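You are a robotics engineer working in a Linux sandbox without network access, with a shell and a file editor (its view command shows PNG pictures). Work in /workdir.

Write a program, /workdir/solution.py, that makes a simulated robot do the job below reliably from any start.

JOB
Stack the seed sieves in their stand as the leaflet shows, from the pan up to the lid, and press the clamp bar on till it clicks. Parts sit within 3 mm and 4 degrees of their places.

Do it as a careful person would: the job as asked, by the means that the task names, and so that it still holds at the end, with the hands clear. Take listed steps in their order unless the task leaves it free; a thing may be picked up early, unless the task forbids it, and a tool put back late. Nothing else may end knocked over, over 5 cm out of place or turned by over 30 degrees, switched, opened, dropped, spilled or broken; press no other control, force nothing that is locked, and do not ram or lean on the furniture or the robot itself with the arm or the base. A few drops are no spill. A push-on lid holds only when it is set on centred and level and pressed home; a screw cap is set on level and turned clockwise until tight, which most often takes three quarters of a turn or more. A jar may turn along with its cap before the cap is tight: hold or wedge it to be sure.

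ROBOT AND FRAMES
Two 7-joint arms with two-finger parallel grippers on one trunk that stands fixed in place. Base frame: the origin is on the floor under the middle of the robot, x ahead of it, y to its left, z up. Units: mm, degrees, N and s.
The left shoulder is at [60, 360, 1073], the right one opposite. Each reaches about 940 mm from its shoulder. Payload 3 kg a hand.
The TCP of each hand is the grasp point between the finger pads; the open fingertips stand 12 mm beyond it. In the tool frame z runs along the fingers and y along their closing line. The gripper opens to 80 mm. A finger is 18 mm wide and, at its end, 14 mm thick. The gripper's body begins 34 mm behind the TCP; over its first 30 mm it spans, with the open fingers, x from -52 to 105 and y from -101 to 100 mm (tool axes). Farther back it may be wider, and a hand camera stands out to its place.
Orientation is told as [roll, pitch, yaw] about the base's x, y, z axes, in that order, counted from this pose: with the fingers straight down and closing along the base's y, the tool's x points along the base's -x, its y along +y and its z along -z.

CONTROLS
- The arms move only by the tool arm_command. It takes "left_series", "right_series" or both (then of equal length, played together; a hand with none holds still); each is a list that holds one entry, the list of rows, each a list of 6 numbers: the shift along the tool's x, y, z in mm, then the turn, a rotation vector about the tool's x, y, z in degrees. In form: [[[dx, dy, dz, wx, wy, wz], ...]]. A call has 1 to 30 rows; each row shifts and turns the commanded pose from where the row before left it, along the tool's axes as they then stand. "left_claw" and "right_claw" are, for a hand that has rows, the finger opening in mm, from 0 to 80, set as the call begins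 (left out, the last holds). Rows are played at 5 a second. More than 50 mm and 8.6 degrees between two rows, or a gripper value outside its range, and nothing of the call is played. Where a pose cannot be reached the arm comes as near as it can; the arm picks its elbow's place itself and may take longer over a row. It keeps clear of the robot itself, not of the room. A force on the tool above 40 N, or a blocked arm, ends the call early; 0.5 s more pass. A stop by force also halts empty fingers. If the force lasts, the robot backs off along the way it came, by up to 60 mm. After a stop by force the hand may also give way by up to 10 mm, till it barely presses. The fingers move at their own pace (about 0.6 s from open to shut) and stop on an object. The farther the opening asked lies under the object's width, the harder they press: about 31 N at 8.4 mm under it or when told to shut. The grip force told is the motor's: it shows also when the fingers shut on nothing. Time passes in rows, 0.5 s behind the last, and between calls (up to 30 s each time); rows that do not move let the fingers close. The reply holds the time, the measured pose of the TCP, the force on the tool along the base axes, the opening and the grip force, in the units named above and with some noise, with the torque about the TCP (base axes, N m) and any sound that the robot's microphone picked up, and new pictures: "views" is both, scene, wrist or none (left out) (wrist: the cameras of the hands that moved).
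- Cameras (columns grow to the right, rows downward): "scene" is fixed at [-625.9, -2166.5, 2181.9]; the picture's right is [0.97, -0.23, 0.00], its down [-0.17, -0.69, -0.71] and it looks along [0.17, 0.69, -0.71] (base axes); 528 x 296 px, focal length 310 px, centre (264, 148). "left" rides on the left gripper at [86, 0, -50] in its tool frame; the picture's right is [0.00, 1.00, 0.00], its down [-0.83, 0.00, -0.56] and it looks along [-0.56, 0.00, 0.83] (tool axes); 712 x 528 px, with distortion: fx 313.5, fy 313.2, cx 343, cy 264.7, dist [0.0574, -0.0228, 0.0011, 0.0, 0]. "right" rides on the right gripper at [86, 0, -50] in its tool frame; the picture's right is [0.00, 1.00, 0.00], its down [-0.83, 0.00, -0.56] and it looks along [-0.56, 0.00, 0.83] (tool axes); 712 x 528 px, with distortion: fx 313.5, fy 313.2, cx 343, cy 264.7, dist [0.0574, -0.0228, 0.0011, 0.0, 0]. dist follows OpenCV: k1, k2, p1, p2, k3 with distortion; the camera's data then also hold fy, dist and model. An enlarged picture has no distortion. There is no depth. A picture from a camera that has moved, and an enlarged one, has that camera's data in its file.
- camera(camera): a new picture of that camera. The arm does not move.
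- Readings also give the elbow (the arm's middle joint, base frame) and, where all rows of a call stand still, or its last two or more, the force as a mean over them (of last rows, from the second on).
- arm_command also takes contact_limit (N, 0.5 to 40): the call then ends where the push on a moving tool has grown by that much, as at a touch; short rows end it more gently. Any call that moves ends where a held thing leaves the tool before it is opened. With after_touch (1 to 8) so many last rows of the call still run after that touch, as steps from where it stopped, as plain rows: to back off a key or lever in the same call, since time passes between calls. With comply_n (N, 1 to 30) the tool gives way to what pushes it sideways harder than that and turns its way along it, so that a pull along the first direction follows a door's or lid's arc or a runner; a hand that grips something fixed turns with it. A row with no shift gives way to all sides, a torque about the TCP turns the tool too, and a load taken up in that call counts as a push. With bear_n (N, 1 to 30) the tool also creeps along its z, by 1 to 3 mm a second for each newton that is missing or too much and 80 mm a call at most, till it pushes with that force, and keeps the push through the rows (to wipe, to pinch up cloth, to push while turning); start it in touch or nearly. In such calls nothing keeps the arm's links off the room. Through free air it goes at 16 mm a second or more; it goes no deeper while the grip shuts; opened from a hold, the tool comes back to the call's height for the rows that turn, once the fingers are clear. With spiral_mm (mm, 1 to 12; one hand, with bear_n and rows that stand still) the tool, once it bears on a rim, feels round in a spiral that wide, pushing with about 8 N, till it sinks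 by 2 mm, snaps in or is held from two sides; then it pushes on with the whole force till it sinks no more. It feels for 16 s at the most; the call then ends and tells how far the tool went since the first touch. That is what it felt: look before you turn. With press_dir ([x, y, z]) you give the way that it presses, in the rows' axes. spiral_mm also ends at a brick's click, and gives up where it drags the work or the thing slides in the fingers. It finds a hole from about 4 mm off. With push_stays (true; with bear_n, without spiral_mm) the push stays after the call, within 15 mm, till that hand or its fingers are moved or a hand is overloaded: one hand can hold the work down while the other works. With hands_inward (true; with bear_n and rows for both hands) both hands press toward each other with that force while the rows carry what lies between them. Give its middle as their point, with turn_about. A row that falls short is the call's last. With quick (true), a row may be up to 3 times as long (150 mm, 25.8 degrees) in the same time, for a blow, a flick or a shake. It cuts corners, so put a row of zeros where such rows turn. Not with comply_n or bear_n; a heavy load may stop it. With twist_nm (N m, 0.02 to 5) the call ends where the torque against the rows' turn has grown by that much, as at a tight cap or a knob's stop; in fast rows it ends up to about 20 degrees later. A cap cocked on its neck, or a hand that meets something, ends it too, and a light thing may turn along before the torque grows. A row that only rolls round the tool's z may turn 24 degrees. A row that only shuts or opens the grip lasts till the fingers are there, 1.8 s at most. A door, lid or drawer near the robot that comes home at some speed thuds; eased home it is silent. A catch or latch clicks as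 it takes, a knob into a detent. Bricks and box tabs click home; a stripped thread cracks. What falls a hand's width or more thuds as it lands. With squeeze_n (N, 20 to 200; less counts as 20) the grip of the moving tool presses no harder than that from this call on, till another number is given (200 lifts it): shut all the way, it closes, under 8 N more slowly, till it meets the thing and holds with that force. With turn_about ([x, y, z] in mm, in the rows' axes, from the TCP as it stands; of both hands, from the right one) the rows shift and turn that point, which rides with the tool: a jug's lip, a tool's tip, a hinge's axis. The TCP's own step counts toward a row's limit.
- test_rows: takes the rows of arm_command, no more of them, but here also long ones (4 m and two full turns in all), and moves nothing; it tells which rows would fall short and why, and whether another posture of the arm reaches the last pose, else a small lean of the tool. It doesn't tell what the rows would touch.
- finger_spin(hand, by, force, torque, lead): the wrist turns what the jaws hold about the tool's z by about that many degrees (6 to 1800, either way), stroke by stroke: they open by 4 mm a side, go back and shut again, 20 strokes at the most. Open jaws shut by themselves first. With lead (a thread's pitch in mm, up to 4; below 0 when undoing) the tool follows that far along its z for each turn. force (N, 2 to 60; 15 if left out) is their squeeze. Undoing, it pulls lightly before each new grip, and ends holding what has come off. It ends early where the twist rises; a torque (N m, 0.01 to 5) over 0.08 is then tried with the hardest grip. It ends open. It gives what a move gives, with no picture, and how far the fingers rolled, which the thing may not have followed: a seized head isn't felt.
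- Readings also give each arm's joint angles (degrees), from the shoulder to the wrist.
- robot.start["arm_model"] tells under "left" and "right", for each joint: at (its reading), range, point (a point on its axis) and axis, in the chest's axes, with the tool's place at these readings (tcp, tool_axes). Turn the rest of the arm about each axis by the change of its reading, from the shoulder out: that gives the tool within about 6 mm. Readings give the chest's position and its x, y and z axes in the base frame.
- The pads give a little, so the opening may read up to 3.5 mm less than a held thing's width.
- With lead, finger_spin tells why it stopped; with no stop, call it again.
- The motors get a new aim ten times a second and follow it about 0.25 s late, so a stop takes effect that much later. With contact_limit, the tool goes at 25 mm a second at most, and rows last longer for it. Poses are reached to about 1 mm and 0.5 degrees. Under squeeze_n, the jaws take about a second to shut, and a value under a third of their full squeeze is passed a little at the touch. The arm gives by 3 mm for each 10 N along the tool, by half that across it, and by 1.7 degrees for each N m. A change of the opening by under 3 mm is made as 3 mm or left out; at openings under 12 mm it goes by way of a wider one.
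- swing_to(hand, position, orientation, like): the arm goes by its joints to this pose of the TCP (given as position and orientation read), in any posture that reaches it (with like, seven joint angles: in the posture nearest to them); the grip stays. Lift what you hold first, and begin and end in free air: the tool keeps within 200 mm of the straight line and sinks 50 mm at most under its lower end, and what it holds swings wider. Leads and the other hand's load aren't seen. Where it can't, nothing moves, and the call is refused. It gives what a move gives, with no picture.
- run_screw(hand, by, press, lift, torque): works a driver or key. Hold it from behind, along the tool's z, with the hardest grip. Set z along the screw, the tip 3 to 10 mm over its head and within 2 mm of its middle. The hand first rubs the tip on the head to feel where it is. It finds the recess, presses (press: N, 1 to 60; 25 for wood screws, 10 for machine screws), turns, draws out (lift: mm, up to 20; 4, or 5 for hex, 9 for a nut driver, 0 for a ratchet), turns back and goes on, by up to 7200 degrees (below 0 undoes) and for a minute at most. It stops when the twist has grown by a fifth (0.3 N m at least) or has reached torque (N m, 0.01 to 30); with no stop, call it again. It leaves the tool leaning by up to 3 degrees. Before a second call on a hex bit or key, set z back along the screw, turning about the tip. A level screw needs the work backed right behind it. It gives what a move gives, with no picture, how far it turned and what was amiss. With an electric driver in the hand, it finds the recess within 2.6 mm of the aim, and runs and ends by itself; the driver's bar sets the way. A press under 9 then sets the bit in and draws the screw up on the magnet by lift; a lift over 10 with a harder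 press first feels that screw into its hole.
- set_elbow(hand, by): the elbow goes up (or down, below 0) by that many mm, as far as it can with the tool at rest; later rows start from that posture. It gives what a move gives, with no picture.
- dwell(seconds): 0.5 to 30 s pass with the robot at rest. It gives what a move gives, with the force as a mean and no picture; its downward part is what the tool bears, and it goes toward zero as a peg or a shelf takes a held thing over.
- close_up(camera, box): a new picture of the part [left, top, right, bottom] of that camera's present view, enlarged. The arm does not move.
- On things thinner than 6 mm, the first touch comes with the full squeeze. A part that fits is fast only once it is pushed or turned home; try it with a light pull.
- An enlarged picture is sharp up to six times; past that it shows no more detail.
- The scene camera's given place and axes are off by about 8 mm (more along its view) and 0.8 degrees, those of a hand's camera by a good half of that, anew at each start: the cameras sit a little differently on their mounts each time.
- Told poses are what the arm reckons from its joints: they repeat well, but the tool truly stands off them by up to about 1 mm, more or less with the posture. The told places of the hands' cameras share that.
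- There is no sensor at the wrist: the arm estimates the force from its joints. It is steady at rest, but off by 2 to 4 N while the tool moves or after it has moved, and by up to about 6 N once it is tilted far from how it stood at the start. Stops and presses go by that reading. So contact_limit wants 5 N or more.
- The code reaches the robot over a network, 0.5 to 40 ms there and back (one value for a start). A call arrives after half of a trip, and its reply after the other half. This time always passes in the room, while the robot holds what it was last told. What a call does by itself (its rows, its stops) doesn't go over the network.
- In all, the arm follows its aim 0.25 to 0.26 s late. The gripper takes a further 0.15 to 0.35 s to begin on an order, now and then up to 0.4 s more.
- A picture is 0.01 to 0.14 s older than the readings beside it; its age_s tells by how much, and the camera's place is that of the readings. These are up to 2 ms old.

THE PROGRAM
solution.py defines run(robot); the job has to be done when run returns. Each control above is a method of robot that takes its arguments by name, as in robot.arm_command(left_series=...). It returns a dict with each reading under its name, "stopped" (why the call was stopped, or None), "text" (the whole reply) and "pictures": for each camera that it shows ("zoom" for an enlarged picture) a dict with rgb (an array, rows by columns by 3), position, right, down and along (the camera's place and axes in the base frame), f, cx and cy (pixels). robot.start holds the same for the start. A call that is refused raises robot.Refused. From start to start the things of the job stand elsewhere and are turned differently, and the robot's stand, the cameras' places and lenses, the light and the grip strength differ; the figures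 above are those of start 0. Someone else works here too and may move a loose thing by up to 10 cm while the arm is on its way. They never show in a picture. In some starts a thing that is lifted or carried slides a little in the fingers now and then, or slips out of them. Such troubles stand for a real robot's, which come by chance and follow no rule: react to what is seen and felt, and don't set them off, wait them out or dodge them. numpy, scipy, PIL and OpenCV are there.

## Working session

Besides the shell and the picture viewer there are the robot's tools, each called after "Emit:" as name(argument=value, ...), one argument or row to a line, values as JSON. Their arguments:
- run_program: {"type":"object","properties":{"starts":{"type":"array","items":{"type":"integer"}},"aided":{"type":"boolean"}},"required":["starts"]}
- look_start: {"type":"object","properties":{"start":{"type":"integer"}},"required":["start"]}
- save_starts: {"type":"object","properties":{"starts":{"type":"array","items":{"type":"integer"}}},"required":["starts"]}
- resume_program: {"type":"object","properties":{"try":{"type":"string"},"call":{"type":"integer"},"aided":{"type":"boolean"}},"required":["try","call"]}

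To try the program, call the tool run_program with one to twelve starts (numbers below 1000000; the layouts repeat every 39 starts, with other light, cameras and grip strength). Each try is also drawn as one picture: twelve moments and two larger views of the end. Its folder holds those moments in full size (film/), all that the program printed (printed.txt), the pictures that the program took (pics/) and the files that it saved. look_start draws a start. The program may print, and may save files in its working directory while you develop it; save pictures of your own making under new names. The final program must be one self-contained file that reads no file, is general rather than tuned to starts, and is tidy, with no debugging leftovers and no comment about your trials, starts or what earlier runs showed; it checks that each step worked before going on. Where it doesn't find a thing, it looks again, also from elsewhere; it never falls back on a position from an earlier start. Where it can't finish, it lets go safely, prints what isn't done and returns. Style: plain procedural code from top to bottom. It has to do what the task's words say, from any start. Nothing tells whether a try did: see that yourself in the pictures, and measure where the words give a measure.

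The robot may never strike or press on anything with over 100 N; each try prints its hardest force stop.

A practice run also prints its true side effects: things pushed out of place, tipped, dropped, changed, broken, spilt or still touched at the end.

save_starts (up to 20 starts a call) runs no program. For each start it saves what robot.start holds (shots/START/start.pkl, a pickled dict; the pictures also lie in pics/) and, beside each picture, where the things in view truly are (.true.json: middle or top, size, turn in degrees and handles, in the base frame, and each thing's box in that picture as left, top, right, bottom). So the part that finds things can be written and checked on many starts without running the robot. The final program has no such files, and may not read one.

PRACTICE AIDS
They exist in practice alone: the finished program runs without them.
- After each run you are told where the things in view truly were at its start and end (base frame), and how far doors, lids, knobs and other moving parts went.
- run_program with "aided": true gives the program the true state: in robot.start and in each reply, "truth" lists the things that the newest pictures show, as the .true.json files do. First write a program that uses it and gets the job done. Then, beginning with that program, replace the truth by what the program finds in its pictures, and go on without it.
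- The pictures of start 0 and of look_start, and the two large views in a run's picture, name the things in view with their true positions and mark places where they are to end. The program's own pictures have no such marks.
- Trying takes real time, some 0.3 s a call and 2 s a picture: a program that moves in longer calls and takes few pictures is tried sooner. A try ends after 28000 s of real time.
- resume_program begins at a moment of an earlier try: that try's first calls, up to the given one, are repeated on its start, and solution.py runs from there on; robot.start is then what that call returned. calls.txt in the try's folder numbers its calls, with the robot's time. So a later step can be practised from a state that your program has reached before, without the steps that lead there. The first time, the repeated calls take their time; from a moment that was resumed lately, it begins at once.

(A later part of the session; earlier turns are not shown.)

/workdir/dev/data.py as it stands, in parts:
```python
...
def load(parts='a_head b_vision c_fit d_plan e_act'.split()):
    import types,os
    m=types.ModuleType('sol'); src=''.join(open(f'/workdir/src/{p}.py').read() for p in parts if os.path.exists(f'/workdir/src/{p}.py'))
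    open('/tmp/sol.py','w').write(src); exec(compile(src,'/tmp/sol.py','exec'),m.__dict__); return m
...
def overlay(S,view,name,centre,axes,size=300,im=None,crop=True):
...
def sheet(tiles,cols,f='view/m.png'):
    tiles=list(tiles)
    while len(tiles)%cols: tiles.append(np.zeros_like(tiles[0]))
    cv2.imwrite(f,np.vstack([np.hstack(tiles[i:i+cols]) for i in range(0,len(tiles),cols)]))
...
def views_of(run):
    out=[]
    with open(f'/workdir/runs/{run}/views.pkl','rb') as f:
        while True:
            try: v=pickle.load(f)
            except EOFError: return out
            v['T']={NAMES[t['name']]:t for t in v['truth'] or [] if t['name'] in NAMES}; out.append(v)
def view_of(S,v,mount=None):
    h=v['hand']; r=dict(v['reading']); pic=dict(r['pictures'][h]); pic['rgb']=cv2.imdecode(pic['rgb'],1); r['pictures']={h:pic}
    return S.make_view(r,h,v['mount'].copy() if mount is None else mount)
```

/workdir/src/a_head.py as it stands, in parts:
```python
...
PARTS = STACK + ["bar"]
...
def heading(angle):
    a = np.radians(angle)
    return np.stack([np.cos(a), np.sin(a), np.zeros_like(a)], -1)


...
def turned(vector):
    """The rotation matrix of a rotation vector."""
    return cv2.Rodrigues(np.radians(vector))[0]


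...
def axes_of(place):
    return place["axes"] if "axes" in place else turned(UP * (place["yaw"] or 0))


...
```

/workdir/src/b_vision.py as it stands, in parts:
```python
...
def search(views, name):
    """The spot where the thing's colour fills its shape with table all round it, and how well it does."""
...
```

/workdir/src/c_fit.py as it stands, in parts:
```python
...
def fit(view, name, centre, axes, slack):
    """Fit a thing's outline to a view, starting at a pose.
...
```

```bash
cd /workdir && ls; ls -d */029* 2>/dev/null; cat dev/build.sh; cat dev/debug.py; cat dev/hook_drop.py; cat dev/data.py; cat dev/ed.py
```

```text
dev
pics
runs
shots
solution.py
src
start0
view
runs/029_start195
runs/029_start199
runs/029_start201
runs/029_start202
runs/029_start207
runs/029_start208
runs/029_start210
runs/029_start218
#!/bin/bash
cd /workdir; cat src/a_head.py src/b_vision.py src/c_fit.py src/d_plan.py src/e_act.py > solution.py
[ "$1" = final ] || cat dev/debug.py >> solution.py
python3 -c "import solution" && wc -l solution.py


# ======== development appendix
import pickle as _pk, time as _time, traceback as _tb
_D = {'f': None, 'job': None, 'T': {}, 'views': []}
_N = {'seed pan': 'pan', 'sieve lid': 'lid', 'clamp bar': 'bar', 'sieve stand': 'stand', 'leaflet': 'leaflet', **{c + ' sieve': c for c in SIEVES}}
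_PRE = lambda clock: {}
def _fmt(v):
    if isinstance(v, np.ndarray): return '[' + ' '.join(f'{x:.1f}' for x in v.ravel()[:9]) + ']'
    if isinstance(v, (float, np.floating)): return f'{v:.2f}'
    if isinstance(v, dict): return '{' + ' '.join(f'{k}={_fmt(x)}' for k, x in v.items() if k not in ('marks', 'axes', 'from', 'views')) + '}'
    if isinstance(v, (list, tuple)): return '(' + ' '.join(_fmt(x) for x in v) + ')'
    return str(v)
def _log(*a):
    t = _D['job']['now'].get('clock', 0) if _D['job'] else 0
    _D['f'].write(f'{t:6.1f} ' + ' '.join(_fmt(x) for x in a) + '\n'); _D['f'].flush()
class _Robot:
    def __init__(s, r): s.r = r; s.start = r.start; s.Refused = r.Refused; s.n = 0
    def __getattr__(s, k):
        def call(**kw):
            s.n += 1
            try: rep = getattr(s.r, k)(**kw)
            except s.Refused as e: _log('REFUSED', k, e); raise
            for t in rep.get('truth') or []:
                if t['name'] in _N: _D['T'][_N[t['name']]] = t
            if k == 'arm_command':
                h = 'left' if 'left_series' in kw else 'right'
                o = {a: b for a, b in kw.items() if 'series' not in a}
                _log(f'      #{s.n}', h[0], len(kw[h + '_series'][0]), o if o else '', '->', np.array(rep[h + '_position']), np.array(rep[h + '_orientation']), 'F', np.array(rep[h + '_ft_force']), 'w', rep[h + '_gripper_width'], (rep['stopped'] or '')[:90], rep.get('heard') or '', 'elbow', np.round(rep[h + '_elbow']).astype(int).tolist())
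            elif k == 'swing_to':
                h = kw['hand']; _log(f'      #{s.n} swing', h[0], '->', np.array(rep[h + '_position']), np.array(rep[h + '_orientation']), 'J', np.round(rep[h + '_joint angles']).astype(int).tolist(), 'w', rep[h + '_gripper_width'], (rep['stopped'] or '')[:90], rep.get('heard') or '', 'elbow', np.round(rep[h + '_elbow']).astype(int).tolist())
            elif k == 'camera':
                h = kw['camera']; now = {**_D['job']['now'], **rep}
                pic = dict(rep['pictures'][h]); pic['rgb'] = cv2.imencode('.jpg', pic['rgb'], [cv2.IMWRITE_JPEG_QUALITY, 97, cv2.IMWRITE_JPEG_SAMPLING_FACTOR, cv2.IMWRITE_JPEG_SAMPLING_FACTOR_444])[1]
                with open('views.pkl', 'ab') as f:
                    _pk.dump(dict(n=s.n, hand=h, reading={**{a: b for a, b in now.items() if a.startswith(h)}, 'pictures': {h: pic}}, mount=_D['job']['mounts'][h].copy(), truth=rep.get('truth'),
                              held=_D['job']['held'], places={a: {c: d for c, d in b.items() if c != 'views'} for a, b in _D['job']['places'].items()}, seated=_D['job']['seated'], by=[x.name for x in _tb.extract_stack()[:-2] if x.name != 'outer'][-2:]), f)
                _log(f'      #{s.n} picture', h)
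            return rep
        return call
def _err(name, centre):
    t = _D['T'].get('stand' if name == 'base' else name)
    return '' if t is None else 'err' + _fmt(np.array([centre[0] - t['centre'][0], centre[1] - t['centre'][1], centre[2] - t['foot_top_z'][0]])) + f" true yaw {t['yaw']} tilt {t['tilt']}"
def _wrap(name, after):
    inner = globals()[name]
    def outer(*a, **k):
        t0 = _time.process_time()
        if a and isinstance(a[0], dict) and 'robot' in a[0] and _D['job'] is None: _D['job'] = a[0]; a[0].update(_PRE(a[0]['now']['clock']))
        try: r = inner(*a, **k)
        except RuntimeError as e: _log('!!', name, e); raise
        if after: after(r, _time.process_time() - t0, *a, **k)
        return r
    globals()[name] = outer
def _after_survey(r, dt, job):
    _log('survey', dt, job['mounts'])
    for n, p in job['places'].items(): _log('   ', n, p, _err(n, p['centre']))
    _pk.dump({k: v for k, v in job.items() if k in ('places', 'bare', 'hand', 'seated', 'front')}, open(f"survey{int(job['now']['clock'])}.pkl", 'wb'))
def _after_fit(r, dt, view, name, centre, axes, slack):
    if not any(x.name in ('locate', '<listcomp>', 'fit_any_way') for x in _tb.extract_stack()):
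        _log('   fit', name, r[0], 'moved', r[0] - centre, 'yaw', bearing(r[1][:, 0]), 'tilt', np.degrees(r[1][:2, 2]), 'q', r[2], _err(name, r[0]))
_wrap('rise', None)
_wrap('survey', _after_survey); _wrap('fit', _after_fit)
_wrap('plan_for', lambda r, dt, job, name: _log('PLAN', name, r, dt))
_wrap('note_label', lambda r, dt, place, marks: _log('   label', place['label'], 'this', label_of(marks)))
_wrap('refine', lambda r, dt, job, view, name, slack: _log('refine', name, job['places'][name], job['mounts'][view['hand']]))
_wrap('fit_any_way', lambda r, dt, views, name, place, raised: _log('ANY' if is_level(r[1]) else 'TIPPED', name, r[0], 'up', r[1][:, 2] * 10, 'merit', r[2], 'raised', raised, len(views), _err(name, r[0])))
_wrap('touch_down', lambda r, dt, *a: _log('touch_down left', r))
_wrap('look_at_held', lambda r, dt, job, hand: _log('   held', job['held'], _err(job['held']['name'], tool_pose(job['now'], hand)[0] + tool_pose(job['now'], hand)[1] @ job['held']['centre'])))
_wrap('look_at_stack', lambda r, dt, job, hand, name: _log('SEATED' if r[1] else '!! not seated', name, r[0]))
_wrap('choose_front', lambda r, dt, job: _log('front', r, dt))
_wrap('next_move', None); _wrap('set_down', None); _wrap('aim_for', lambda r, dt, job, view, name: _log('   aim', r, _err('stand', r), 'consensus', _err('stand', job['places']['stand']['centre'])))
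_run = run
def run(robot):
    _D['f'] = open('log.txt', 'w')
    try: _run(_Robot(robot))
    except Exception: _log(_tb.format_exc()); raise
    _log('END')

_line_up = line_up
def line_up(job, hand, name, gap):
    rng = job.setdefault('rng', np.random.default_rng(int(abs(job['mounts']['left'][0]) * 1e4)))
    done = job.setdefault('dropped', set())
    if name not in done:
        done.add(name)
        if rng.random() < {'bar': 1.0, 'lid': 0.7}.get(name, 0.2):
            position, yaw, pitch = stance(job, hand)
            low = level_stance(job['held'], seat_of(job, name) + UP * (gap + 8), yaw)[0]
            f = rng.random()
            if f > 0.15: feel_to(job, hand, position + f * (low - position), yaw, pitch)
            _log('!! next_move DROP', name, 'from', stance(job, hand)[0][2] - low[2] + gap + 8)
            job['held'] = None
            set_jaws(job, hand, GRIPS[name][1] + 8)
            raise RuntimeError('dropped on purpose')
    return _line_up(job, hand, name, gap)
import pickle,glob,sys,numpy as np,cv2,importlib.util
from scipy.spatial.transform import Rotation as Rot
NAMES={'seed pan':'pan','sieve lid':'lid','clamp bar':'bar','sieve stand':'stand','leaflet':'leaflet',**{c+' sieve':c for c in 'blue green yellow orange red'.split()}}
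def load(parts='a_head b_vision c_fit d_plan e_act'.split()):
    import types,os
    m=types.ModuleType('sol'); src=''.join(open(f'/workdir/src/{p}.py').read() for p in parts if os.path.exists(f'/workdir/src/{p}.py'))
    open('/tmp/sol.py','w').write(src); exec(compile(src,'/tmp/sol.py','exec'),m.__dict__); return m
def reading(l,w=80):
    h=l['hand']; p,R=l['pose']
    return {'pictures':{h:l['pic']},h+'_position':p,h+'_orientation':Rot.from_matrix(R@np.diag([-1.,1,-1])).as_euler('xyz',degrees=True),h+'_gripper_width':w}
def truth(L):
    T={}
    for l in L:
        for t in l['truth'] or []:
            if t['name'] in NAMES: T.setdefault(NAMES[t['name']],t)
    return T
SURVEYS=sorted(glob.glob('/workdir/runs/009_start*/log.pkl'))
def overlay(S,view,name,centre,axes,size=300,im=None,crop=True):
    eye=(S.camera_pose(view)[0]-centre)@axes; E=S.outline(name,eye,axes[2,2]>.95)
    px,n,off,st,seen=S.find_edges(view,E,centre,axes,3)
    c=(px.min(0)+px.max(0))/2; r=(px.max(0)-px.min(0)).max()*.62+4; s=size/2/r
    rgb=view['picture']['rgb'][...,::-1].astype('f'); 
    M=np.array([[s,0,size/2-s*c[0]],[0,s,size/2-s*c[1]]]); im=cv2.warpAffine(rgb,M,(size,size),flags=cv2.INTER_CUBIC)
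    im=(255*np.clip(im/max(np.percentile(im,97),1),0,1)**.7).astype('u1')
    for p,o,t,f in zip(px,off,st,seen):
        q=(p-c)*s+size/2
        if np.abs(q).max()<1e4: cv2.circle(im,(int(q[0]*16),int(q[1]*16)),16,(128,128,128) if not f else (0,255,0) if t>.5 and abs(o)<1.5 else (0,0,255),-1,cv2.LINE_AA,4)
    return im
def sheet(tiles,cols,f='view/m.png'):
    tiles=list(tiles)
    while len(tiles)%cols: tiles.append(np.zeros_like(tiles[0]))
    cv2.imwrite(f,np.vstack([np.hstack(tiles[i:i+cols]) for i in range(0,len(tiles),cols)]))
from layouts import things
def layout(s):
    T={NAMES[k]:t for k,t in things(s).items() if k in NAMES}
    for f in glob.glob('runs/00[789]_start*/log.pkl'):
        if int(f.split('start')[1].split('/')[0])%39==s:
            for k,t in truth(pickle.load(open(f,'rb'))).items(): T.setdefault(k,t)
    return T
def views_of(run):
    out=[]
    with open(f'/workdir/runs/{run}/views.pkl','rb') as f:
        while True:
            try: v=pickle.load(f)
            except EOFError: return out
            v['T']={NAMES[t['name']]:t for t in v['truth'] or [] if t['name'] in NAMES}; out.append(v)
def view_of(S,v,mount=None):
    h=v['hand']; r=dict(v['reading']); pic=dict(r['pictures'][h]); pic['rgb']=cv2.imdecode(pic['rgb'],1); r['pictures']={h:pic}
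    return S.make_view(r,h,v['mount'].copy() if mount is None else mount)
def sub(f,a,b):
    s=open(f).read(); assert s.count(a)==1,(f,a,s.count(a)); open(f,'w').write(s.replace(a,b))
def between(f,a,b,new):
    s=open(f).read(); i=s.index(a); j=s.index(b,i) if b else len(s); open(f,'w').write(s[:i]+new+s[j:])
A,B,C,D,E=['/workdir/src/'+x+'.py' for x in 'a_head b_vision c_fit d_plan e_act'.split()]
```

```bash
cd /workdir && grep -v '^ *[0-9.]* *#' runs/029_start207/log.txt | cut -c1-220 | head -90; cat runs/029_start207/printed.txt | head -30
```

```text
  25.0    label 74.00 this 74.00
  25.0    label 264.00 this 264.00
  25.0    label 200.00 this 200.00
  25.0    label 198.00 this 198.00
  25.0    label 125.00 this 125.00
  25.0 survey 13.80 {left=[3.3 2.9 7.4 -0.0 0.3 -0.0] right=[0.4 1.7 6.7 -0.2 -0.3 -0.0]}
  25.0     pan {centre=[512.0 -257.0 740.0] yaw=None} err[0.0 -2.0 0.0] true yaw 114.0 tilt 0
  25.0     blue {centre=[841.1 49.3 740.0] yaw=None label=74.00} err[1.1 0.3 0.0] true yaw 162.0 tilt 0
  25.0     green {centre=[315.4 24.8 740.0] yaw=None label=200.00} err[-0.6 -1.2 0.0] true yaw -45.0 tilt 0
  25.0     yellow {centre=[785.1 -74.5 740.0] yaw=None label=125.00} err[1.1 -0.5 0.0] true yaw -145.0 tilt 0
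  25.0     orange {centre=[446.4 43.3 740.0] yaw=None label=264.00} err[-0.6 -0.7 0.0] true yaw -7.0 tilt 0
  25.0     red {centre=[578.7 11.3 740.0] yaw=None label=198.00} err[-0.3 -0.7 0.0] true yaw -72.0 tilt 0
  25.0     lid {centre=[261.1 -248.0 740.0] yaw=None} err[-0.9 -3.0 0.0] true yaw -5.0 tilt 0
  25.0     bar {centre=[403.1 -134.7 740.0] yaw=90.41} err[-0.9 -1.7 0.0] true yaw -90.0 tilt 0
  25.0     stand {centre=[557.0 -100.8 740.0] yaw=5.82} err[-0.0 -0.8 0.0] true yaw -174.0 tilt 0
  25.0     leaflet {centre=[579.0 -444.0 740.0] yaw=3.00} err[-2.0 -5.0 0.0] true yaw -178.0 tilt 0
  25.0 front 90.00 1.03
  25.0 PLAN pan {merit=13.40 hand=right yaw=40.00 pitch=0.00 point=[512.0 -257.0 764.0] put=38.82 opening=72.00} 0.23
  55.5 ANY pan [512.4 -256.6 741.5] up [0.0 0.0 10.0] merit 1.13 raised 0.00 1 err[0.4 -1.6 1.5] true yaw 114.0 tilt 0
  55.5    fit pan [512.4 -256.6 741.5] moved [0.4 0.4 1.5] yaw 0.00 tilt [0.0 0.0] q 0.98 err[0.4 -1.6 1.5] true yaw 114.0 tilt 0
  55.5    fit pan [512.2 -256.8 740.6] moved [-0.2 -0.2 -0.9] yaw 0.00 tilt [0.0 0.0] q 0.98 err[0.2 -1.8 0.6] true yaw 114.0 tilt 0
  55.5 refine pan {centre=[512.2 -256.8 740.0] yaw=None} [0.3 0.7 7.4 -0.3 -0.3 -0.1]
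  55.5 PLAN pan {merit=13.40 hand=right yaw=40.00 pitch=0.00 point=[512.2 -256.8 764.0] put=38.82 opening=72.00} 0.33
  59.7    fit pan [511.7 -256.8 741.7] moved [-0.6 -0.0 1.7] yaw 0.00 tilt [0.0 -0.0] q 0.91 err[-0.3 -1.8 1.7] true yaw 114.0 tilt 0
  59.7    fit pan [511.8 -256.5 740.7] moved [0.1 0.3 -1.0] yaw 0.00 tilt [0.0 0.0] q 0.84 err[-0.2 -1.5 0.7] true yaw 114.0 tilt 0
  59.7 refine pan {centre=[511.8 -256.5 740.0] yaw=None} [0.5 0.2 8.4 -0.4 -0.3 -0.0]
  68.7    fit pan [557.7 -100.9 961.6] moved [1.1 -0.9 0.6] yaw 38.80 tilt [-0.5 -0.0] q 0.72 err[0.7 -1.9 0.6] true yaw 113.0 tilt 0
  68.7    fit pan [557.7 -100.8 961.6] moved [1.1 -0.8 4.6] yaw 38.80 tilt [-0.6 -0.1] q 0.71 err[0.7 -1.8 0.6] true yaw 113.0 tilt 0
  68.7    fit pan [556.7 -99.8 953.2] moved [0.2 0.3 0.2] yaw 38.80 tilt [-0.2 0.2] q 0.01 err[-0.3 -0.8 -7.8] true yaw 113.0 tilt 0
  68.7    fit pan [556.6 -100.3 948.8] moved [0.1 -0.3 -0.2] yaw 38.80 tilt [-0.2 0.2] q 0.01 err[-0.4 -1.3 -12.2] true yaw 113.0 tilt 0
  68.7    fit pan [557.6 -100.9 961.6] moved [1.0 -0.9 -3.4] yaw 38.80 tilt [-0.5 0.0] q 0.71 err[0.6 -1.9 0.6] true yaw 113.0 tilt 0
  68.7    held {name=pan centre=[-0.4 -1.4 23.7] opening=72.00 seen=True} err[0.7 -1.9 0.6] true yaw 113.0 tilt 0
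  68.7    fit stand [557.5 -101.0 735.8] moved [0.4 -0.3 -4.2] yaw 6.08 tilt [-0.0 0.0] q 0.93 err[0.5 -1.0 -4.2] true yaw -174.0 tilt 0
  74.8 !! next_move DROP pan from 71.76
  76.0 !! next_move dropped on purpose
 121.7    label 72.00 this 72.00
 121.7    label 264.00 this 264.00
 121.7    label 225.00 this 225.00
 121.7    label 198.00 this 198.00
 121.7    label 125.00 this 125.00
 121.7 survey 19.50 {left=[4.3 3.5 8.3 0.0 0.2 0.0] right=[1.5 0.6 8.8 -0.4 -0.4 0.1]}
 121.7     pan {centre=[394.0 -376.5 740.0] yaw=None} err[-162.0 -276.5 -14.0] true yaw 114.0 tilt 0
 121.7     blue {centre=[840.6 48.2 740.0] yaw=None label=72.00} err[0.6 -0.8 0.0] true yaw 162.0 tilt 0
 121.7     green {centre=[316.5 25.3 740.0] yaw=None label=225.00} err[0.5 -0.7 0.0] true yaw -45.0 tilt 0
 121.7     yellow {centre=[784.5 -74.7 740.0] yaw=None label=125.00} err[0.5 -0.7 0.0] true yaw -145.0 tilt 0
 121.7     orange {centre=[446.8 43.2 740.0] yaw=None label=264.00} err[-0.2 -0.8 0.0] true yaw -7.0 tilt 0
 121.7     red {centre=[579.0 11.1 740.0] yaw=None label=198.00} err[0.0 -0.9 0.0] true yaw -72.0 tilt 0
 121.7     lid {centre=[261.9 -246.6 740.0] yaw=None} err[-0.1 -1.6 0.0] true yaw -5.0 tilt 0
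 121.7     bar {centre=[403.5 -134.0 740.0] yaw=90.45} err[-0.5 -1.0 0.0] true yaw -90.0 tilt 0
 121.7     stand {centre=[557.3 -100.7 740.0] yaw=6.05} err[0.3 -0.7 0.0] true yaw -174.0 tilt 0
 121.7     leaflet {centre=[582.0 -441.0 740.0] yaw=1.50} err[1.0 -2.0 0.0] true yaw -178.0 tilt 0
 121.7 PLAN pan {merit=16.96 hand=right yaw=140.00 pitch=55.00 point=[383.3 -367.5 767.5] put=140.00 spot=[720.0 30.0 740.0] opening=72.00} 3.88
 156.3 ANY pan [395.7 -383.0 757.6] up [0.0 0.0 10.0] merit 0.40 raised 17.67 1 err[-160.3 -283.0 3.6] true yaw 114.0 tilt 0
 156.3 !! next_move it is not where it was
 205.8    label 72.00 this 72.00
 205.8    label 263.00 this 263.00
 205.8    label 224.00 this 224.00
 205.8    label 197.00 this 197.00
 205.8    label 125.00 this 125.00
 205.8 survey 17.26 {left=[4.2 3.7 8.3 0.0 0.2 0.1] right=[1.9 0.6 8.9 -0.4 -0.4 0.1]}
 205.8     pan {centre=[395.1 -379.6 740.0] yaw=None} err[-160.9 -279.6 -14.0] true yaw 114.0 tilt 0
 205.8     blue {centre=[840.3 48.0 740.0] yaw=None label=72.00} err[0.3 -1.0 0.0] true yaw 162.0 tilt 0
 205.8     green {centre=[316.5 25.3 740.0] yaw=None label=224.00} err[0.5 -0.7 0.0] true yaw -45.0 tilt 0
 205.8     yellow {centre=[784.2 -74.8 740.0] yaw=None label=125.00} err[0.2 -0.8 0.0] true yaw -145.0 tilt 0
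 205.8     orange {centre=[446.8 43.1 740.0] yaw=None label=263.00} err[-0.2 -0.9 0.0] true yaw -7.0 tilt 0
 205.8     red {centre=[578.8 11.1 740.0] yaw=None label=197.00} err[-0.2 -0.9 0.0] true yaw -72.0 tilt 0
 205.8     lid {centre=[261.7 -246.4 740.0] yaw=None} err[-0.3 -1.4 0.0] true yaw -5.0 tilt 0
 205.8     bar {centre=[403.3 -134.0 740.0] yaw=90.34} err[-0.7 -1.0 0.0] true yaw -90.0 tilt 0
 205.8     stand {centre=[557.3 -100.8 740.0] yaw=5.97} err[0.3 -0.8 0.0] true yaw -174.0 tilt 0
 205.8     leaflet {centre=[582.0 -444.0 740.0] yaw=3.00} err[0.0 -3.0 0.0] true yaw -178.0 tilt 0
 205.8 PLAN pan {merit=17.11 hand=right yaw=136.00 pitch=55.00 point=[385.0 -369.9 767.5] put=136.00 spot=[300.0 -120.0 740.0] opening=72.00} 2.52
 235.6 !! next_move something is in the hand's way
 283.2    label 72.00 this 72.00
 283.2    label 263.00 this 263.00
 283.2    label 223.00 this 223.00
 283.2    label 197.00 this 197.00
 283.2    label 124.00 this 124.00
 283.2 survey 16.84 {left=[4.3 3.7 8.3 0.0 0.2 0.1] right=[2.1 0.6 9.0 -0.4 -0.4 0.1]}
 283.2     pan {centre=[395.0 -379.4 740.0] yaw=None} err[-161.0 -279.4 -14.0] true yaw 114.0 tilt 0
 283.2     blue {centre=[840.3 48.0 740.0] yaw=None label=72.00} err[0.3 -1.0 0.0] true yaw 162.0 tilt 0
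 283.2     green {centre=[316.6 25.4 740.0] yaw=None label=223.00} err[0.6 -0.6 0.0] true yaw -45.0 tilt 0
 283.2     yellow {centre=[784.1 -74.8 740.0] yaw=None label=124.00} err[0.1 -0.8 0.0] true yaw -145.0 tilt 0
 283.2     orange {centre=[446.8 43.1 740.0] yaw=None label=263.00} err[-0.2 -0.9 0.0] true yaw -7.0 tilt 0
 283.2     red {centre=[578.8 11.0 740.0] yaw=None label=197.00} err[-0.2 -1.0 0.0] true yaw -72.0 tilt 0
 283.2     lid {centre=[261.8 -246.4 740.0] yaw=None} err[-0.2 -1.4 0.0] true yaw -5.0 tilt 0
 283.2     bar {centre=[403.3 -133.9 740.0] yaw=90.30} err[-0.7 -0.9 0.0] true yaw -90.0 tilt 0
 283.2     stand {centre=[557.0 -100.7 740.0] yaw=5.87} err[0.0 -0.7 0.0] true yaw -174.0 tilt 0
 283.2     leaflet {centre=[582.0 -444.0 740.0] yaw=3.00} err[0.0 -3.0 0.0] true yaw -178.0 tilt 0
 283.2 PLAN pan {merit=17.11 hand=right yaw=136.00 pitch=55.00 point=[384.9 -369.7 767.5] put=136.00 spot=[300.0 -120.0 740.0] opening=72.00} 2.95
 312.3 !! next_move something is in the hand's way
pan: dropped on purpose
pan: it is not where it was
pan: something is in the hand's way
pan: something is in the hand's way
pan: something is in the hand's way
pan: something is in the hand's way
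pan: it is not where it was
pan: something is in the hand's way
pan: something is in the hand's way
pan: something is in the hand's way
pan: something is in the hand's way
pan: something is in the hand's way
pan: something is in the hand's way
pan: something is in the hand's way
pan: something is in the hand's way
Not in place: pan, blue, green, yellow, orange, red, lid, bar
```

```bash
cd /workdir && grep -n -A75 'DROP bar' runs/029_start202/log.txt | grep -v '#[0-9]* [slr]' | cut -c1-220 | head -70; cat runs/029_start202/printed.txt | head -30; ls runs/029_start202
```

```text
594: 612.0 !! next_move DROP bar from 34.76
596- 613.6 !! next_move dropped on purpose
600- 618.9       #295 picture right
602- 621.8       #297 picture right
604- 624.7       #299 picture right
607- 630.7       #302 picture left
609- 633.7       #304 picture left
611- 636.6       #306 picture left
613- 644.0       #308 picture left
615- 645.8       #310 picture left
617- 648.5       #312 picture left
620- 653.2       #315 picture right
622- 655.0       #317 picture right
624- 657.7       #319 picture right
625- 657.7 survey 19.20 {left=[0.2 -3.2 -2.0 -0.1 -0.1 -0.1] right=[2.8 4.2 -4.4 -0.4 -0.1 -0.0]}
626- 657.7     stand {centre=[439.8 77.6 740.0] yaw=101.83} err[-1.2 0.6 0.0] true yaw -78.0 tilt 0
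627- 657.7     bar {centre=[486.0 -201.0 740.0] yaw=5.00 doubtful=True} err[45.0 -278.0 -168.0] true yaw -78.0 tilt 0
628- 657.7     leaflet {centre=[636.0 -297.0 740.0] yaw=177.00} err[-2.0 0.0 0.0] true yaw 177.0 tilt 0
633- 676.1       #324 picture right
634- 676.1    fit base [440.8 78.0 739.1] moved [1.0 0.4 -0.9] yaw 101.96 tilt [0.0 -0.0] q 0.67 err[-0.2 1.0 -0.9] true yaw -78.0 tilt 0
635- 676.1    fit bar [440.9 76.7 909.1] moved [0.1 -1.2 2.1] yaw 101.83 tilt [0.0 0.1] q 0.48 err[-0.1 -0.3 1.1] true yaw -78.0 tilt 0
636- 676.1    fit bar [440.2 76.2 909.6] moved [-0.6 -1.7 -1.4] yaw 102.06 tilt [3.0 1.2] q 0.57 err[-0.8 -0.8 1.6] true yaw -78.0 tilt 0
637- 676.1    fit bar [440.2 76.2 909.7] moved [-0.7 -1.7 -1.3] yaw 102.05 tilt [3.4 1.3] q 0.57 err[-0.8 -0.8 1.7] true yaw -78.0 tilt 0
638- 676.1    fit bar [440.4 76.1 909.9] moved [-0.4 -1.7 -1.1] yaw 101.84 tilt [2.8 1.4] q 0.48 err[-0.6 -0.9 1.9] true yaw -78.0 tilt 0
639- 676.1    fit bar [441.4 76.6 909.3] moved [0.6 -1.2 -1.7] yaw 102.03 tilt [-2.9 -0.3] q 0.48 err[0.4 -0.4 1.3] true yaw -78.0 tilt 0
640- 676.1    fit bar [441.8 76.7 909.3] moved [0.9 -1.2 -1.7] yaw 102.03 tilt [-4.8 -0.7] q 0.48 err[0.8 -0.3 1.3] true yaw -78.0 tilt 0
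641- 676.1    fit bar [441.4 76.9 908.9] moved [0.6 -1.0 -2.1] yaw 101.79 tilt [-2.6 -0.7] q 0.47 err[0.4 -0.1 0.9] true yaw -78.0 tilt 0
642- 676.1 !! not seated bar None
643- 676.1 PLAN bar {merit=21.71 hand=left yaw=185.00 pitch=35.00 point=[426.2 -206.2 757.5] put=225.00 spot=[630.0 -30.0 740.0] opening=45.00} 6.69
651- 699.8 !! next_move something is in the hand's way
655- 706.2       #335 picture left
657- 709.2       #337 picture left
659- 712.1       #339 picture left
663- 719.8       #343 picture right
665- 722.8       #345 picture right
667- 725.7       #347 picture right
669- 733.3       #349 picture right
blue: it is not where it was
orange: dropped on purpose
lid: dropped on purpose
bar: dropped on purpose
bar: something is in the hand's way
bar: no hand can get at it
The sieves are stacked and the bar has clicked home.
calls.txt
film
film.png
log.txt
pics
printed.txt
solution.py
survey117.pkl
survey24.pkl
survey377.pkl
survey521.pkl
survey657.pkl
survey747.pkl
survey844.pkl
views.pkl
```

```bash
cd /workdir && grep -A400 'DROP bar' runs/029_start202/log.txt | grep -v '#[0-9]* ' | cut -c1-200 | sed -n 14,60p
cat > /tmp/a.py <<'EOF'
import sys; sys.path.insert(0,'dev')
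from data import *
S=load()
V=views_of('029_start202')
tiles=[]
for v in V:
    if 'look_at_stack' in v['by'] and len(v['seated'])==7:
        view=view_of(S,v); st=v['places']['stand']
        seat=st['centre']+S.UP*167
        c,a,q=S.fit(view,'bar',seat,S.axes_of(st),[3,3,3,3,3,0])
        print(v['n'],q)
        tiles.append(overlay(S,view,'bar',c,a,size=600))
        tiles.append(cv2.resize(view['picture']['rgb'][...,::-1],(600,600)))
sheet(tiles,2)
EOF
python3 /tmp/a.py
```

```text
 676.1    fit bar [441.4 76.9 908.9] moved [0.6 -1.0 -2.1] yaw 101.79 tilt [-2.6 -0.7] q 0.47 err[0.4 -0.1 0.9] true yaw -78.0 tilt 0
 676.1 !! not seated bar None
 676.1 PLAN bar {merit=21.71 hand=left yaw=185.00 pitch=35.00 point=[426.2 -206.2 757.5] put=225.00 spot=[630.0 -30.0 740.0] opening=45.00} 6.69
 699.8 !! next_move something is in the hand's way
 747.0 survey 18.96 {left=[0.2 -3.2 -2.0 -0.1 -0.1 -0.1] right=[2.8 4.2 -4.4 -0.3 -0.1 -0.0]}
 747.0     stand {centre=[439.6 77.3 740.0] yaw=101.94} err[-1.4 0.3 0.0] true yaw -78.0 tilt 0
 747.0     bar {centre=[669.0 -213.0 740.0] yaw=175.00 doubtful=True} err[228.0 -290.0 -168.0] true yaw -78.0 tilt 0
 747.0     leaflet {centre=[636.0 -300.0 740.0] yaw=178.50} err[-2.0 -1.0 0.0] true yaw 178.0 tilt 0
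 768.1    fit base [440.7 77.1 739.1] moved [1.2 -0.2 -0.9] yaw 102.04 tilt [0.0 -0.0] q 0.68 err[-0.3 0.1 -0.9] true yaw -78.0 tilt 0
 768.1    fit bar [440.6 76.5 908.8] moved [-0.1 -0.4 1.8] yaw 101.94 tilt [-0.1 0.1] q 0.48 err[-0.4 -0.5 0.8] true yaw -78.0 tilt 0
 768.1    fit bar [440.3 76.2 909.2] moved [-0.4 -0.7 -1.8] yaw 102.04 tilt [1.4 0.7] q 0.58 err[-0.7 -0.8 1.2] true yaw -78.0 tilt 0
 768.1    fit bar [439.9 76.1 909.3] moved [-0.8 -0.8 -1.7] yaw 102.12 tilt [3.0 1.1] q 0.58 err[-1.1 -0.9 1.3] true yaw -78.0 tilt 0
 768.1    fit bar [440.0 76.1 909.4] moved [-0.7 -0.8 -1.6] yaw 101.93 tilt [3.0 1.3] q 0.48 err[-1.0 -0.9 1.4] true yaw -78.0 tilt 0
 768.1    fit bar [440.8 76.4 909.1] moved [0.1 -0.5 -1.9] yaw 102.02 tilt [-1.2 0.1] q 0.48 err[-0.2 -0.6 1.1] true yaw -78.0 tilt 0
 768.1    fit bar [441.1 76.5 909.1] moved [0.3 -0.4 -1.9] yaw 102.04 tilt [-2.7 -0.3] q 0.48 err[0.1 -0.5 1.1] true yaw -78.0 tilt 0
 768.1    fit bar [441.6 76.8 908.7] moved [0.8 -0.1 -2.3] yaw 101.85 tilt [-4.5 -1.0] q 0.48 err[0.6 -0.2 0.7] true yaw -78.0 tilt 0
 768.1 !! not seated bar None
 768.1 !! plan_for no hand can get at it
 768.1 !! next_move no hand can get at it
 844.6 survey 20.12 {left=[0.3 -3.1 -2.0 -0.1 -0.1 -0.1] right=[2.9 4.2 -4.4 -0.3 -0.1 -0.0]}
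 844.6     stand {centre=[440.1 77.3 740.0] yaw=101.77} err[-0.9 0.3 0.0] true yaw -78.0 tilt 0
 844.6     bar {centre=[246.0 -219.0 740.0] yaw=90.00 doubtful=True} err[-195.0 -296.0 -168.0] true yaw -78.0 tilt 0
 844.6     leaflet {centre=[636.0 -297.0 740.0] yaw=178.50} err[-2.0 2.0 0.0] true yaw 178.0 tilt 0
 866.3    fit base [440.5 76.5 739.4] moved [0.4 -0.9 -0.6] yaw 102.00 tilt [-0.0 0.0] q 0.68 err[-0.5 -0.5 -0.6] true yaw -78.0 tilt 0
 866.3    fit bar [439.9 78.0 909.0] moved [-0.6 1.4 2.0] yaw 101.78 tilt [0.7 0.9] q 0.61 err[-1.1 1.0 1.0] true yaw -78.0 tilt 0
 866.3    fit bar [439.7 78.2 909.4] moved [-0.8 1.6 -1.6] yaw 101.88 tilt [1.4 0.9] q 0.62 err[-1.3 1.2 1.4] true yaw -78.0 tilt 0
 866.3    fit bar [439.0 78.3 910.0] moved [-1.4 1.7 -1.0] yaw 102.01 tilt [4.7 1.1] q 0.63 err[-2.0 1.3 2.0] true yaw -78.0 tilt 0
 866.3    fit bar [439.1 77.8 908.8] moved [-1.3 1.2 -2.2] yaw 101.77 tilt [4.6 1.9] q 0.61 err[-1.9 0.8 0.8] true yaw -78.0 tilt 0
 866.3    fit bar [442.0 77.8 915.9] moved [1.5 1.2 4.9] yaw 101.94 tilt [-10.9 4.7] q 0.51 err[1.0 0.8 7.9] true yaw -78.0 tilt 0
 866.3    fit bar [441.0 78.3 909.3] moved [0.5 1.7 -1.7] yaw 101.94 tilt [-5.1 -0.4] q 0.63 err[-0.0 1.3 1.3] true yaw -78.0 tilt 0
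 866.3    fit bar [440.7 79.0 910.8] moved [0.3 2.4 -0.2] yaw 101.73 tilt [-4.0 -1.3] q 0.60 err[-0.3 2.0 2.8] true yaw -78.0 tilt 0
 866.3 !! not seated bar {centre=[439.9 78.0 909.0] yaw=101.77}
 866.3 PLAN bar {merit=17.59 hand=left yaw=281.77 pitch=0.00 point=[439.9 78.0 923.0] put=281.77 opening=45.00} 0.02
 872.6    fit bar [440.0 76.8 908.8] moved [-0.1 -1.3 -0.2] yaw -78.20 tilt [-0.0 0.0] q 0.64 err[-0.0 -0.2 0.8] true yaw -78.0 tilt 0
 872.6    fit bar [439.4 79.6 909.1] moved [-0.7 1.5 4.1] yaw -78.20 tilt [-0.1 0.5] q 0.53 err[-0.6 2.6 1.1] true yaw -78.0 tilt 0
 872.6    fit bar [440.9 78.2 902.3] moved [0.8 0.1 1.3] yaw -78.20 tilt [-0.0 0.2] q 0.30 err[0.9 1.2 -5.7] true yaw -78.0 tilt 0
 872.6    fit bar [442.2 77.3 896.9] moved [2.1 -0.9 -0.1] yaw -78.20 tilt [0.0 -0.1] q 0.22 err[2.2 0.3 -11.1] true yaw -78.0 tilt 0
 872.6    fit bar [440.0 76.8 908.9] moved [-0.1 -1.2 -4.1] yaw -78.20 tilt [0.0 -0.0] q 0.64 err[-0.0 -0.2 0.9] true yaw -78.0 tilt 0
 872.6    held {name=bar centre=[-1.6 -0.4 14.6] opening=45.00 seen=True} err[-0.0 -0.2 0.8] true yaw -78.0 tilt 0
 872.6    fit base [440.5 76.4 738.3] moved [0.5 -0.9 -1.7] yaw 102.00 tilt [-0.0 0.0] q 0.83 err[-0.5 -0.6 -1.7] true yaw -78.0 tilt 0
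 874.6    fit bar [440.2 76.8 935.4] moved [0.3 0.1 0.1] yaw -78.20 tilt [0.3 0.4] q 0.67 err[0.2 -1.2 0.4] true yaw -78.0 tilt 0
 874.6    fit bar [440.3 76.8 935.4] moved [0.3 0.1 4.1] yaw -78.20 tilt [0.3 0.4] q 0.67 err[0.3 -1.2 0.4] true yaw -78.0 tilt 0
 874.6    fit bar [438.7 77.9 929.1] moved [-1.3 1.2 1.8] yaw -78.20 tilt [0.3 0.6] q 0.31 err[-1.3 -0.1 -5.9] true yaw -78.0 tilt 0
 874.6    fit bar [437.9 76.5 924.1] moved [-2.1 -0.2 0.8] yaw -78.20 tilt [0.3 0.3] q 0.21 err[-2.1 -1.5 -10.9] true yaw -78.0 tilt 0
 874.6    fit bar [440.2 76.9 935.5] moved [0.2 0.2 -3.8] yaw -78.20 tilt [0.3 0.4] q 0.67 err[0.2 -1.1 0.5] true yaw -78.0 tilt 0
 874.6    held {name=bar centre=[-1.6 -0.1 14.5] opening=45.00 seen=True} err[0.2 -1.2 0.4] true yaw -78.0 tilt 0
 874.6    fit base [440.5 76.4 738.7] moved [0.3 -0.8 -1.3] yaw 101.92 tilt [-0.0 0.0] q 0.83 err[-0.5 -0.6 -1.3] true yaw -78.0 tilt 0
324 0.47790978901470305
366 0.479674269316288
400 0.6069035732037535
```

View /workdir/view/m.png

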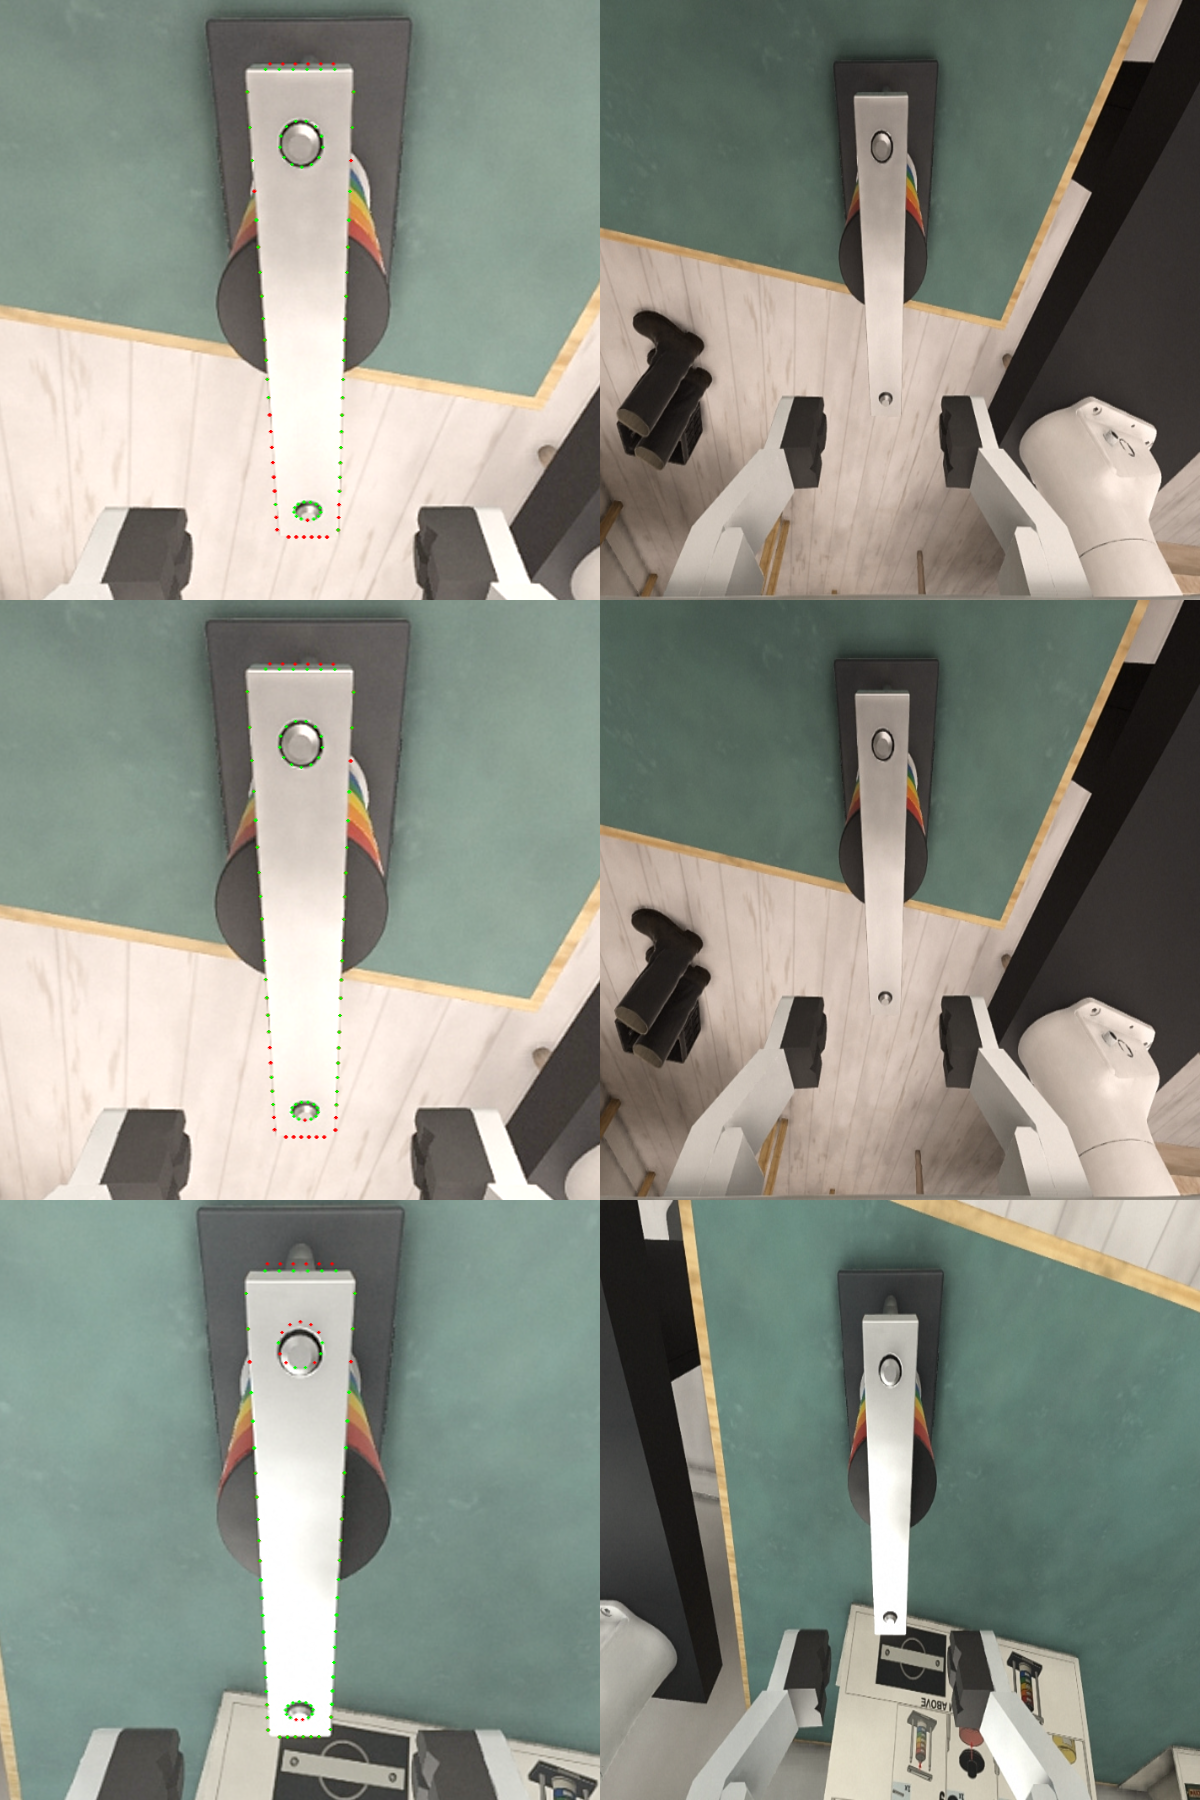

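```bash
cd /workdir && cat dev/t_false.py; cat > /tmp/a.py <<'EOF'
import sys; sys.path.insert(0,'dev')
from data import *
import os
S=load()
neg=[];pos=[]
for run in sorted(os.listdir('runs')):
    if run[:3] not in ('025','026','027','029'): continue
    for v in views_of(run):
        if 'look_at_stack' in v['by'] and len(v['seated'])>=6:
            view=view_of(S,v); st=v['places']['stand']
            seat=st['centre']+S.UP*167
            c,a,q=S.fit(view,'bar',seat,S.axes_of(st),[3,3,3,3,3,0])
            qq=max(S.fit(view,'bar',seat+S.UP*4,S.turned(8*w)@S.axes_of(st),[4,4,4,8,8,0])[2] for w in S.heading(np.arange(0.,360,60)))
            b=v['T'].get('bar')
            print(run,v['n'],len(v['seated']),round(q,2),round(qq,2),None if b is None else (b['centre'],b['tilt']))
EOF
python3 /tmp/a.py
```

```text
"""Would the look at the stack find a part that is not there?"""
import sys,os; sys.path.insert(0,'/workdir/dev')
from data import *
S=load(); res={}
for run in sorted(sum([glob.glob(f'runs/{p}*') for p in sys.argv[1:]],[])):
    for v in views_of(os.path.basename(run)):
        if 'look_at_stack' not in v['by']: continue
        view=view_of(S,v); k=len(v['seated'])
        S.look=lambda job,hand: view
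        job=dict(places=v['places'],seated=S.PARTS[:k+1],moves=[],front=90.)
        name=S.PARTS[k+1]
        place,right=S.look_at_stack(job,v['hand'],name)
        res.setdefault(name,[]).append((place is not None,bool(right)))
        if place is not None: print(run,v['n'],name,place['centre']-S.seat_of(job,name),right)
for n,r in res.items(): print(n,len(r),np.sum(r,0))
025_start155 271 6 0.13 0.14 ([762.0, -312.0, 746.0], 0)
025_start157 197 6 0.15 0.21 ([388.0, 13.0, 746.0], 0)
025_start158 180 6 0.1 0.12 ([348.0, -114.0, 746.0], 0)
025_start159 218 6 0.1 0.11 ([423.0, -148.0, 746.0], 0)
025_start161 226 6 0.13 0.25 ([651.0, -141.0, 746.0], 0)
025_start165 182 6 0.13 0.19 ([518.0, -229.0, 746.0], 0)
025_start166 228 6 0.11 0.19 ([455.0, -78.0, 746.0], 0)
025_start167 230 6 0.12 0.2 ([509.0, -194.0, 746.0], 0)
025_start174 197 6 0.12 0.24 ([411.0, -151.0, 746.0], 0)
025_start183 219 6 0.09 0.18 ([344.0, -94.0, 746.0], 0)
025_start184 227 6 0.1 0.2 ([476.0, -160.0, 746.0], 0)
025_start190 177 6 0.08 0.1 ([401.0, -137.0, 746.0], 0)
026_start171 236 6 0.17 0.17 ([339.0, -130.0, 746.0], 0)
026_start179 235 6 0.14 0.19 ([482.0, 120.0, 746.0], 0)
026_start189 282 6 0.2 0.17 ([550.0, -106.0, 746.0], 0)
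027_start171 241 6 0.17 0.17 ([339.0, -130.0, 746.0], 0)
027_start176 294 6 0.13 0.25 ([401.0, 43.0, 746.0], 0)
027_start179 380 6 0.16 0.23 ([486.0, 120.0, 746.0], 0)
029_start195 234 6 0.11 0.17 ([844.0, -258.0, 746.0], 0)
029_start199 291 6 0.2 0.19 ([399.0, -114.0, 746.0], 0)
029_start199 338 7 0.68 0.76 ([610.0, -65.0, 914.0], 0)
029_start201 316 6 0.19 0.27 ([331.0, -132.0, 746.0], 0)
029_start201 364 7 0.77 0.86 ([607.0, 44.0, 914.0], 0)
029_start202 260 6 0.09 0.15 ([564.0, 10.0, 746.0], 0)
029_start202 324 7 0.48 0.57 ([441.0, 77.0, 914.0], 0)
029_start202 366 7 0.48 0.58 ([441.0, 77.0, 914.0], 0)
029_start202 400 7 0.61 0.63 ([441.0, 77.0, 914.0], 0)
029_start208 253 6 0.16 0.2 ([424.0, -142.0, 746.0], 0)
029_start208 302 7 0.78 0.89 ([695.0, -176.0, 914.0], 0)
029_start210 338 6 0.1 0.18 ([339.0, -130.0, 746.0], 0)
029_start210 386 7 0.63 0.63 ([476.0, -11.0, 914.0], 0)
029_start218 236 6 0.15 0.27 ([482.0, 120.0, 746.0], 0)
029_start218 284 7 0.62 0.72 ([433.0, -93.0, 914.0], 0)
```

```bash
cd /workdir && cat > /tmp/a.py <<'EOF'
import sys; sys.path.insert(0,'dev')
from data import *
import os
S=load()
for run in sorted(os.listdir('runs')):
    if run[:3] not in ('026','027','029'): continue
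    V=views_of(run); groups=[]; last=False
    for v in V:
        s='survey' in v['by']
        if s and (not last or v['n']-groups[-1][-1]['n']>6): groups.append([])
        if s: groups[-1].append(v)
        last=s
    for g in groups[1:5 if '207' in run else None]:
        views=[view_of(S,v) for v in g]; T={}
        for v in g: T.update(v['T'])
        k=len(g[0]['seated']); out=[]
        for name in S.PARTS[k:]:
            p,sc=S.search(views,name)
            e=np.hypot(*(p['centre'][:2]-T[name]['centre'][:2])) if name in T else -1
            if name==S.PARTS[k] or e>8 or sc<0.3: out.append(f"{name} sc {sc:.2f} err {e:.0f} tilt {T[name]['tilt'] if name in T else None} z {T[name]['centre'][2] if name in T else None}")
        print(run,g[0]['n'],len(g),' | '.join(out),flush=True)
EOF
python3 /tmp/a.py
```

```text
026_start171 60 6 pan sc 0.53 err 3 tilt 0 z 753.0
026_start179 61 6 pan sc 0.46 err 3 tilt 0 z 753.0
026_start189 41 6 pan sc 0.75 err 2 tilt 0 z 753.0
026_start189 70 12 pan sc 0.24 err 433 tilt 0 z 767.0
026_start189 173 6 yellow sc 0.89 err 1 tilt 0 z 753.0
027_start171 34 6 pan sc 0.53 err 4 tilt 0 z 753.0
027_start171 128 6 yellow sc 0.84 err 1 tilt 0 z 754.0
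027_start176 25 6 pan sc 0.73 err 2 tilt 0 z 753.0
027_start176 188 6 orange sc 0.65 err 1 tilt 0 z 754.0
027_start176 236 6 red sc 0.80 err 1 tilt 0 z 753.0
027_start179 35 12 pan sc 0.47 err 3 tilt 0 z 753.0 | blue sc 0.24 err 4 tilt 90 z 769.0
027_start179 114 12 blue sc 0.25 err 2 tilt 90 z 769.0
027_start179 170 6 blue sc 0.67 err 2 tilt 0 z 753.0
027_start179 348 6 lid sc 0.83 err 1 tilt 0 z 753.0
029_start195 75 12 green sc 0.05 err 58 tilt 0 z 809.0
029_start195 204 12 lid sc 0.23 err 53 tilt 0 z 893.0
029_start195 259 6 bar sc 0.76 err 0 tilt 180 z 746.0
029_start199 139 6 orange sc 0.67 err 1 tilt 0 z 753.0
029_start199 232 6 lid sc 0.73 err 1 tilt 0 z 753.0
029_start199 262 12 lid sc 0.25 err 57 tilt 0 z 893.0
029_start199 309 12 bar sc 0.23 err 267 tilt 0 z 914.0
029_start201 111 6 yellow sc 0.83 err 2 tilt 0 z 753.0
029_start201 161 12 yellow sc 0.04 err 61 tilt 0 z 830.0
029_start201 285 12 lid sc 0.22 err 54 tilt 0 z 893.0
029_start201 335 12 bar sc 0.23 err 298 tilt 0 z 914.0
029_start202 45 6 blue sc 0.69 err 2 tilt 0 z 754.0
029_start202 153 12 orange sc 0.02 err 62 tilt 0 z 851.0
029_start202 229 12 lid sc 0.25 err 54 tilt 0 z 893.0
029_start202 295 12 bar sc 0.20 err 282 tilt 0 z 914.0
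029_start202 335 12 bar sc 0.20 err 369 tilt 0 z 914.0
029_start202 370 12 bar sc 0.20 err 369 tilt 0 z 914.0
029_start207 35 12 pan sc 0.26 err 312 tilt 0 z 767.0
029_start207 68 12 pan sc 0.26 err 315 tilt 0 z 767.0
029_start207 101 12 pan sc 0.27 err 315 tilt 0 z 767.0
029_start207 134 12 pan sc 0.27 err 315 tilt 0 z 767.0
029_start208 118 12 yellow sc 0.03 err 70 tilt 0 z 830.0
029_start208 183 6 red sc 0.77 err 1 tilt 0 z 753.0
029_start208 272 12 bar sc 0.21 err 333 tilt 0 z 914.0
029_start210 33 12 pan sc 0.27 err 208 tilt 0 z 767.0
029_start210 83 12 blue sc 0.04 err 24 tilt 0 z 788.0
029_start210 148 6 yellow sc 0.88 err 2 tilt 0 z 754.0
029_start210 177 12 yellow sc 0.05 err 520 tilt 0 z 830.0
029_start210 236 12 orange sc 0.03 err 54 tilt 0 z 851.0
029_start210 307 12 lid sc 0.21 err 56 tilt 0 z 893.0
029_start210 357 12 bar sc 0.21 err 399 tilt 0 z 914.0
029_start218 34 12 pan sc 0.25 err 171 tilt 0 z 767.0
029_start218 207 12 lid sc 0.26 err 53 tilt 0 z 893.0
029_start218 255 12 bar sc 0.20 err 407 tilt 0 z 914.0
```

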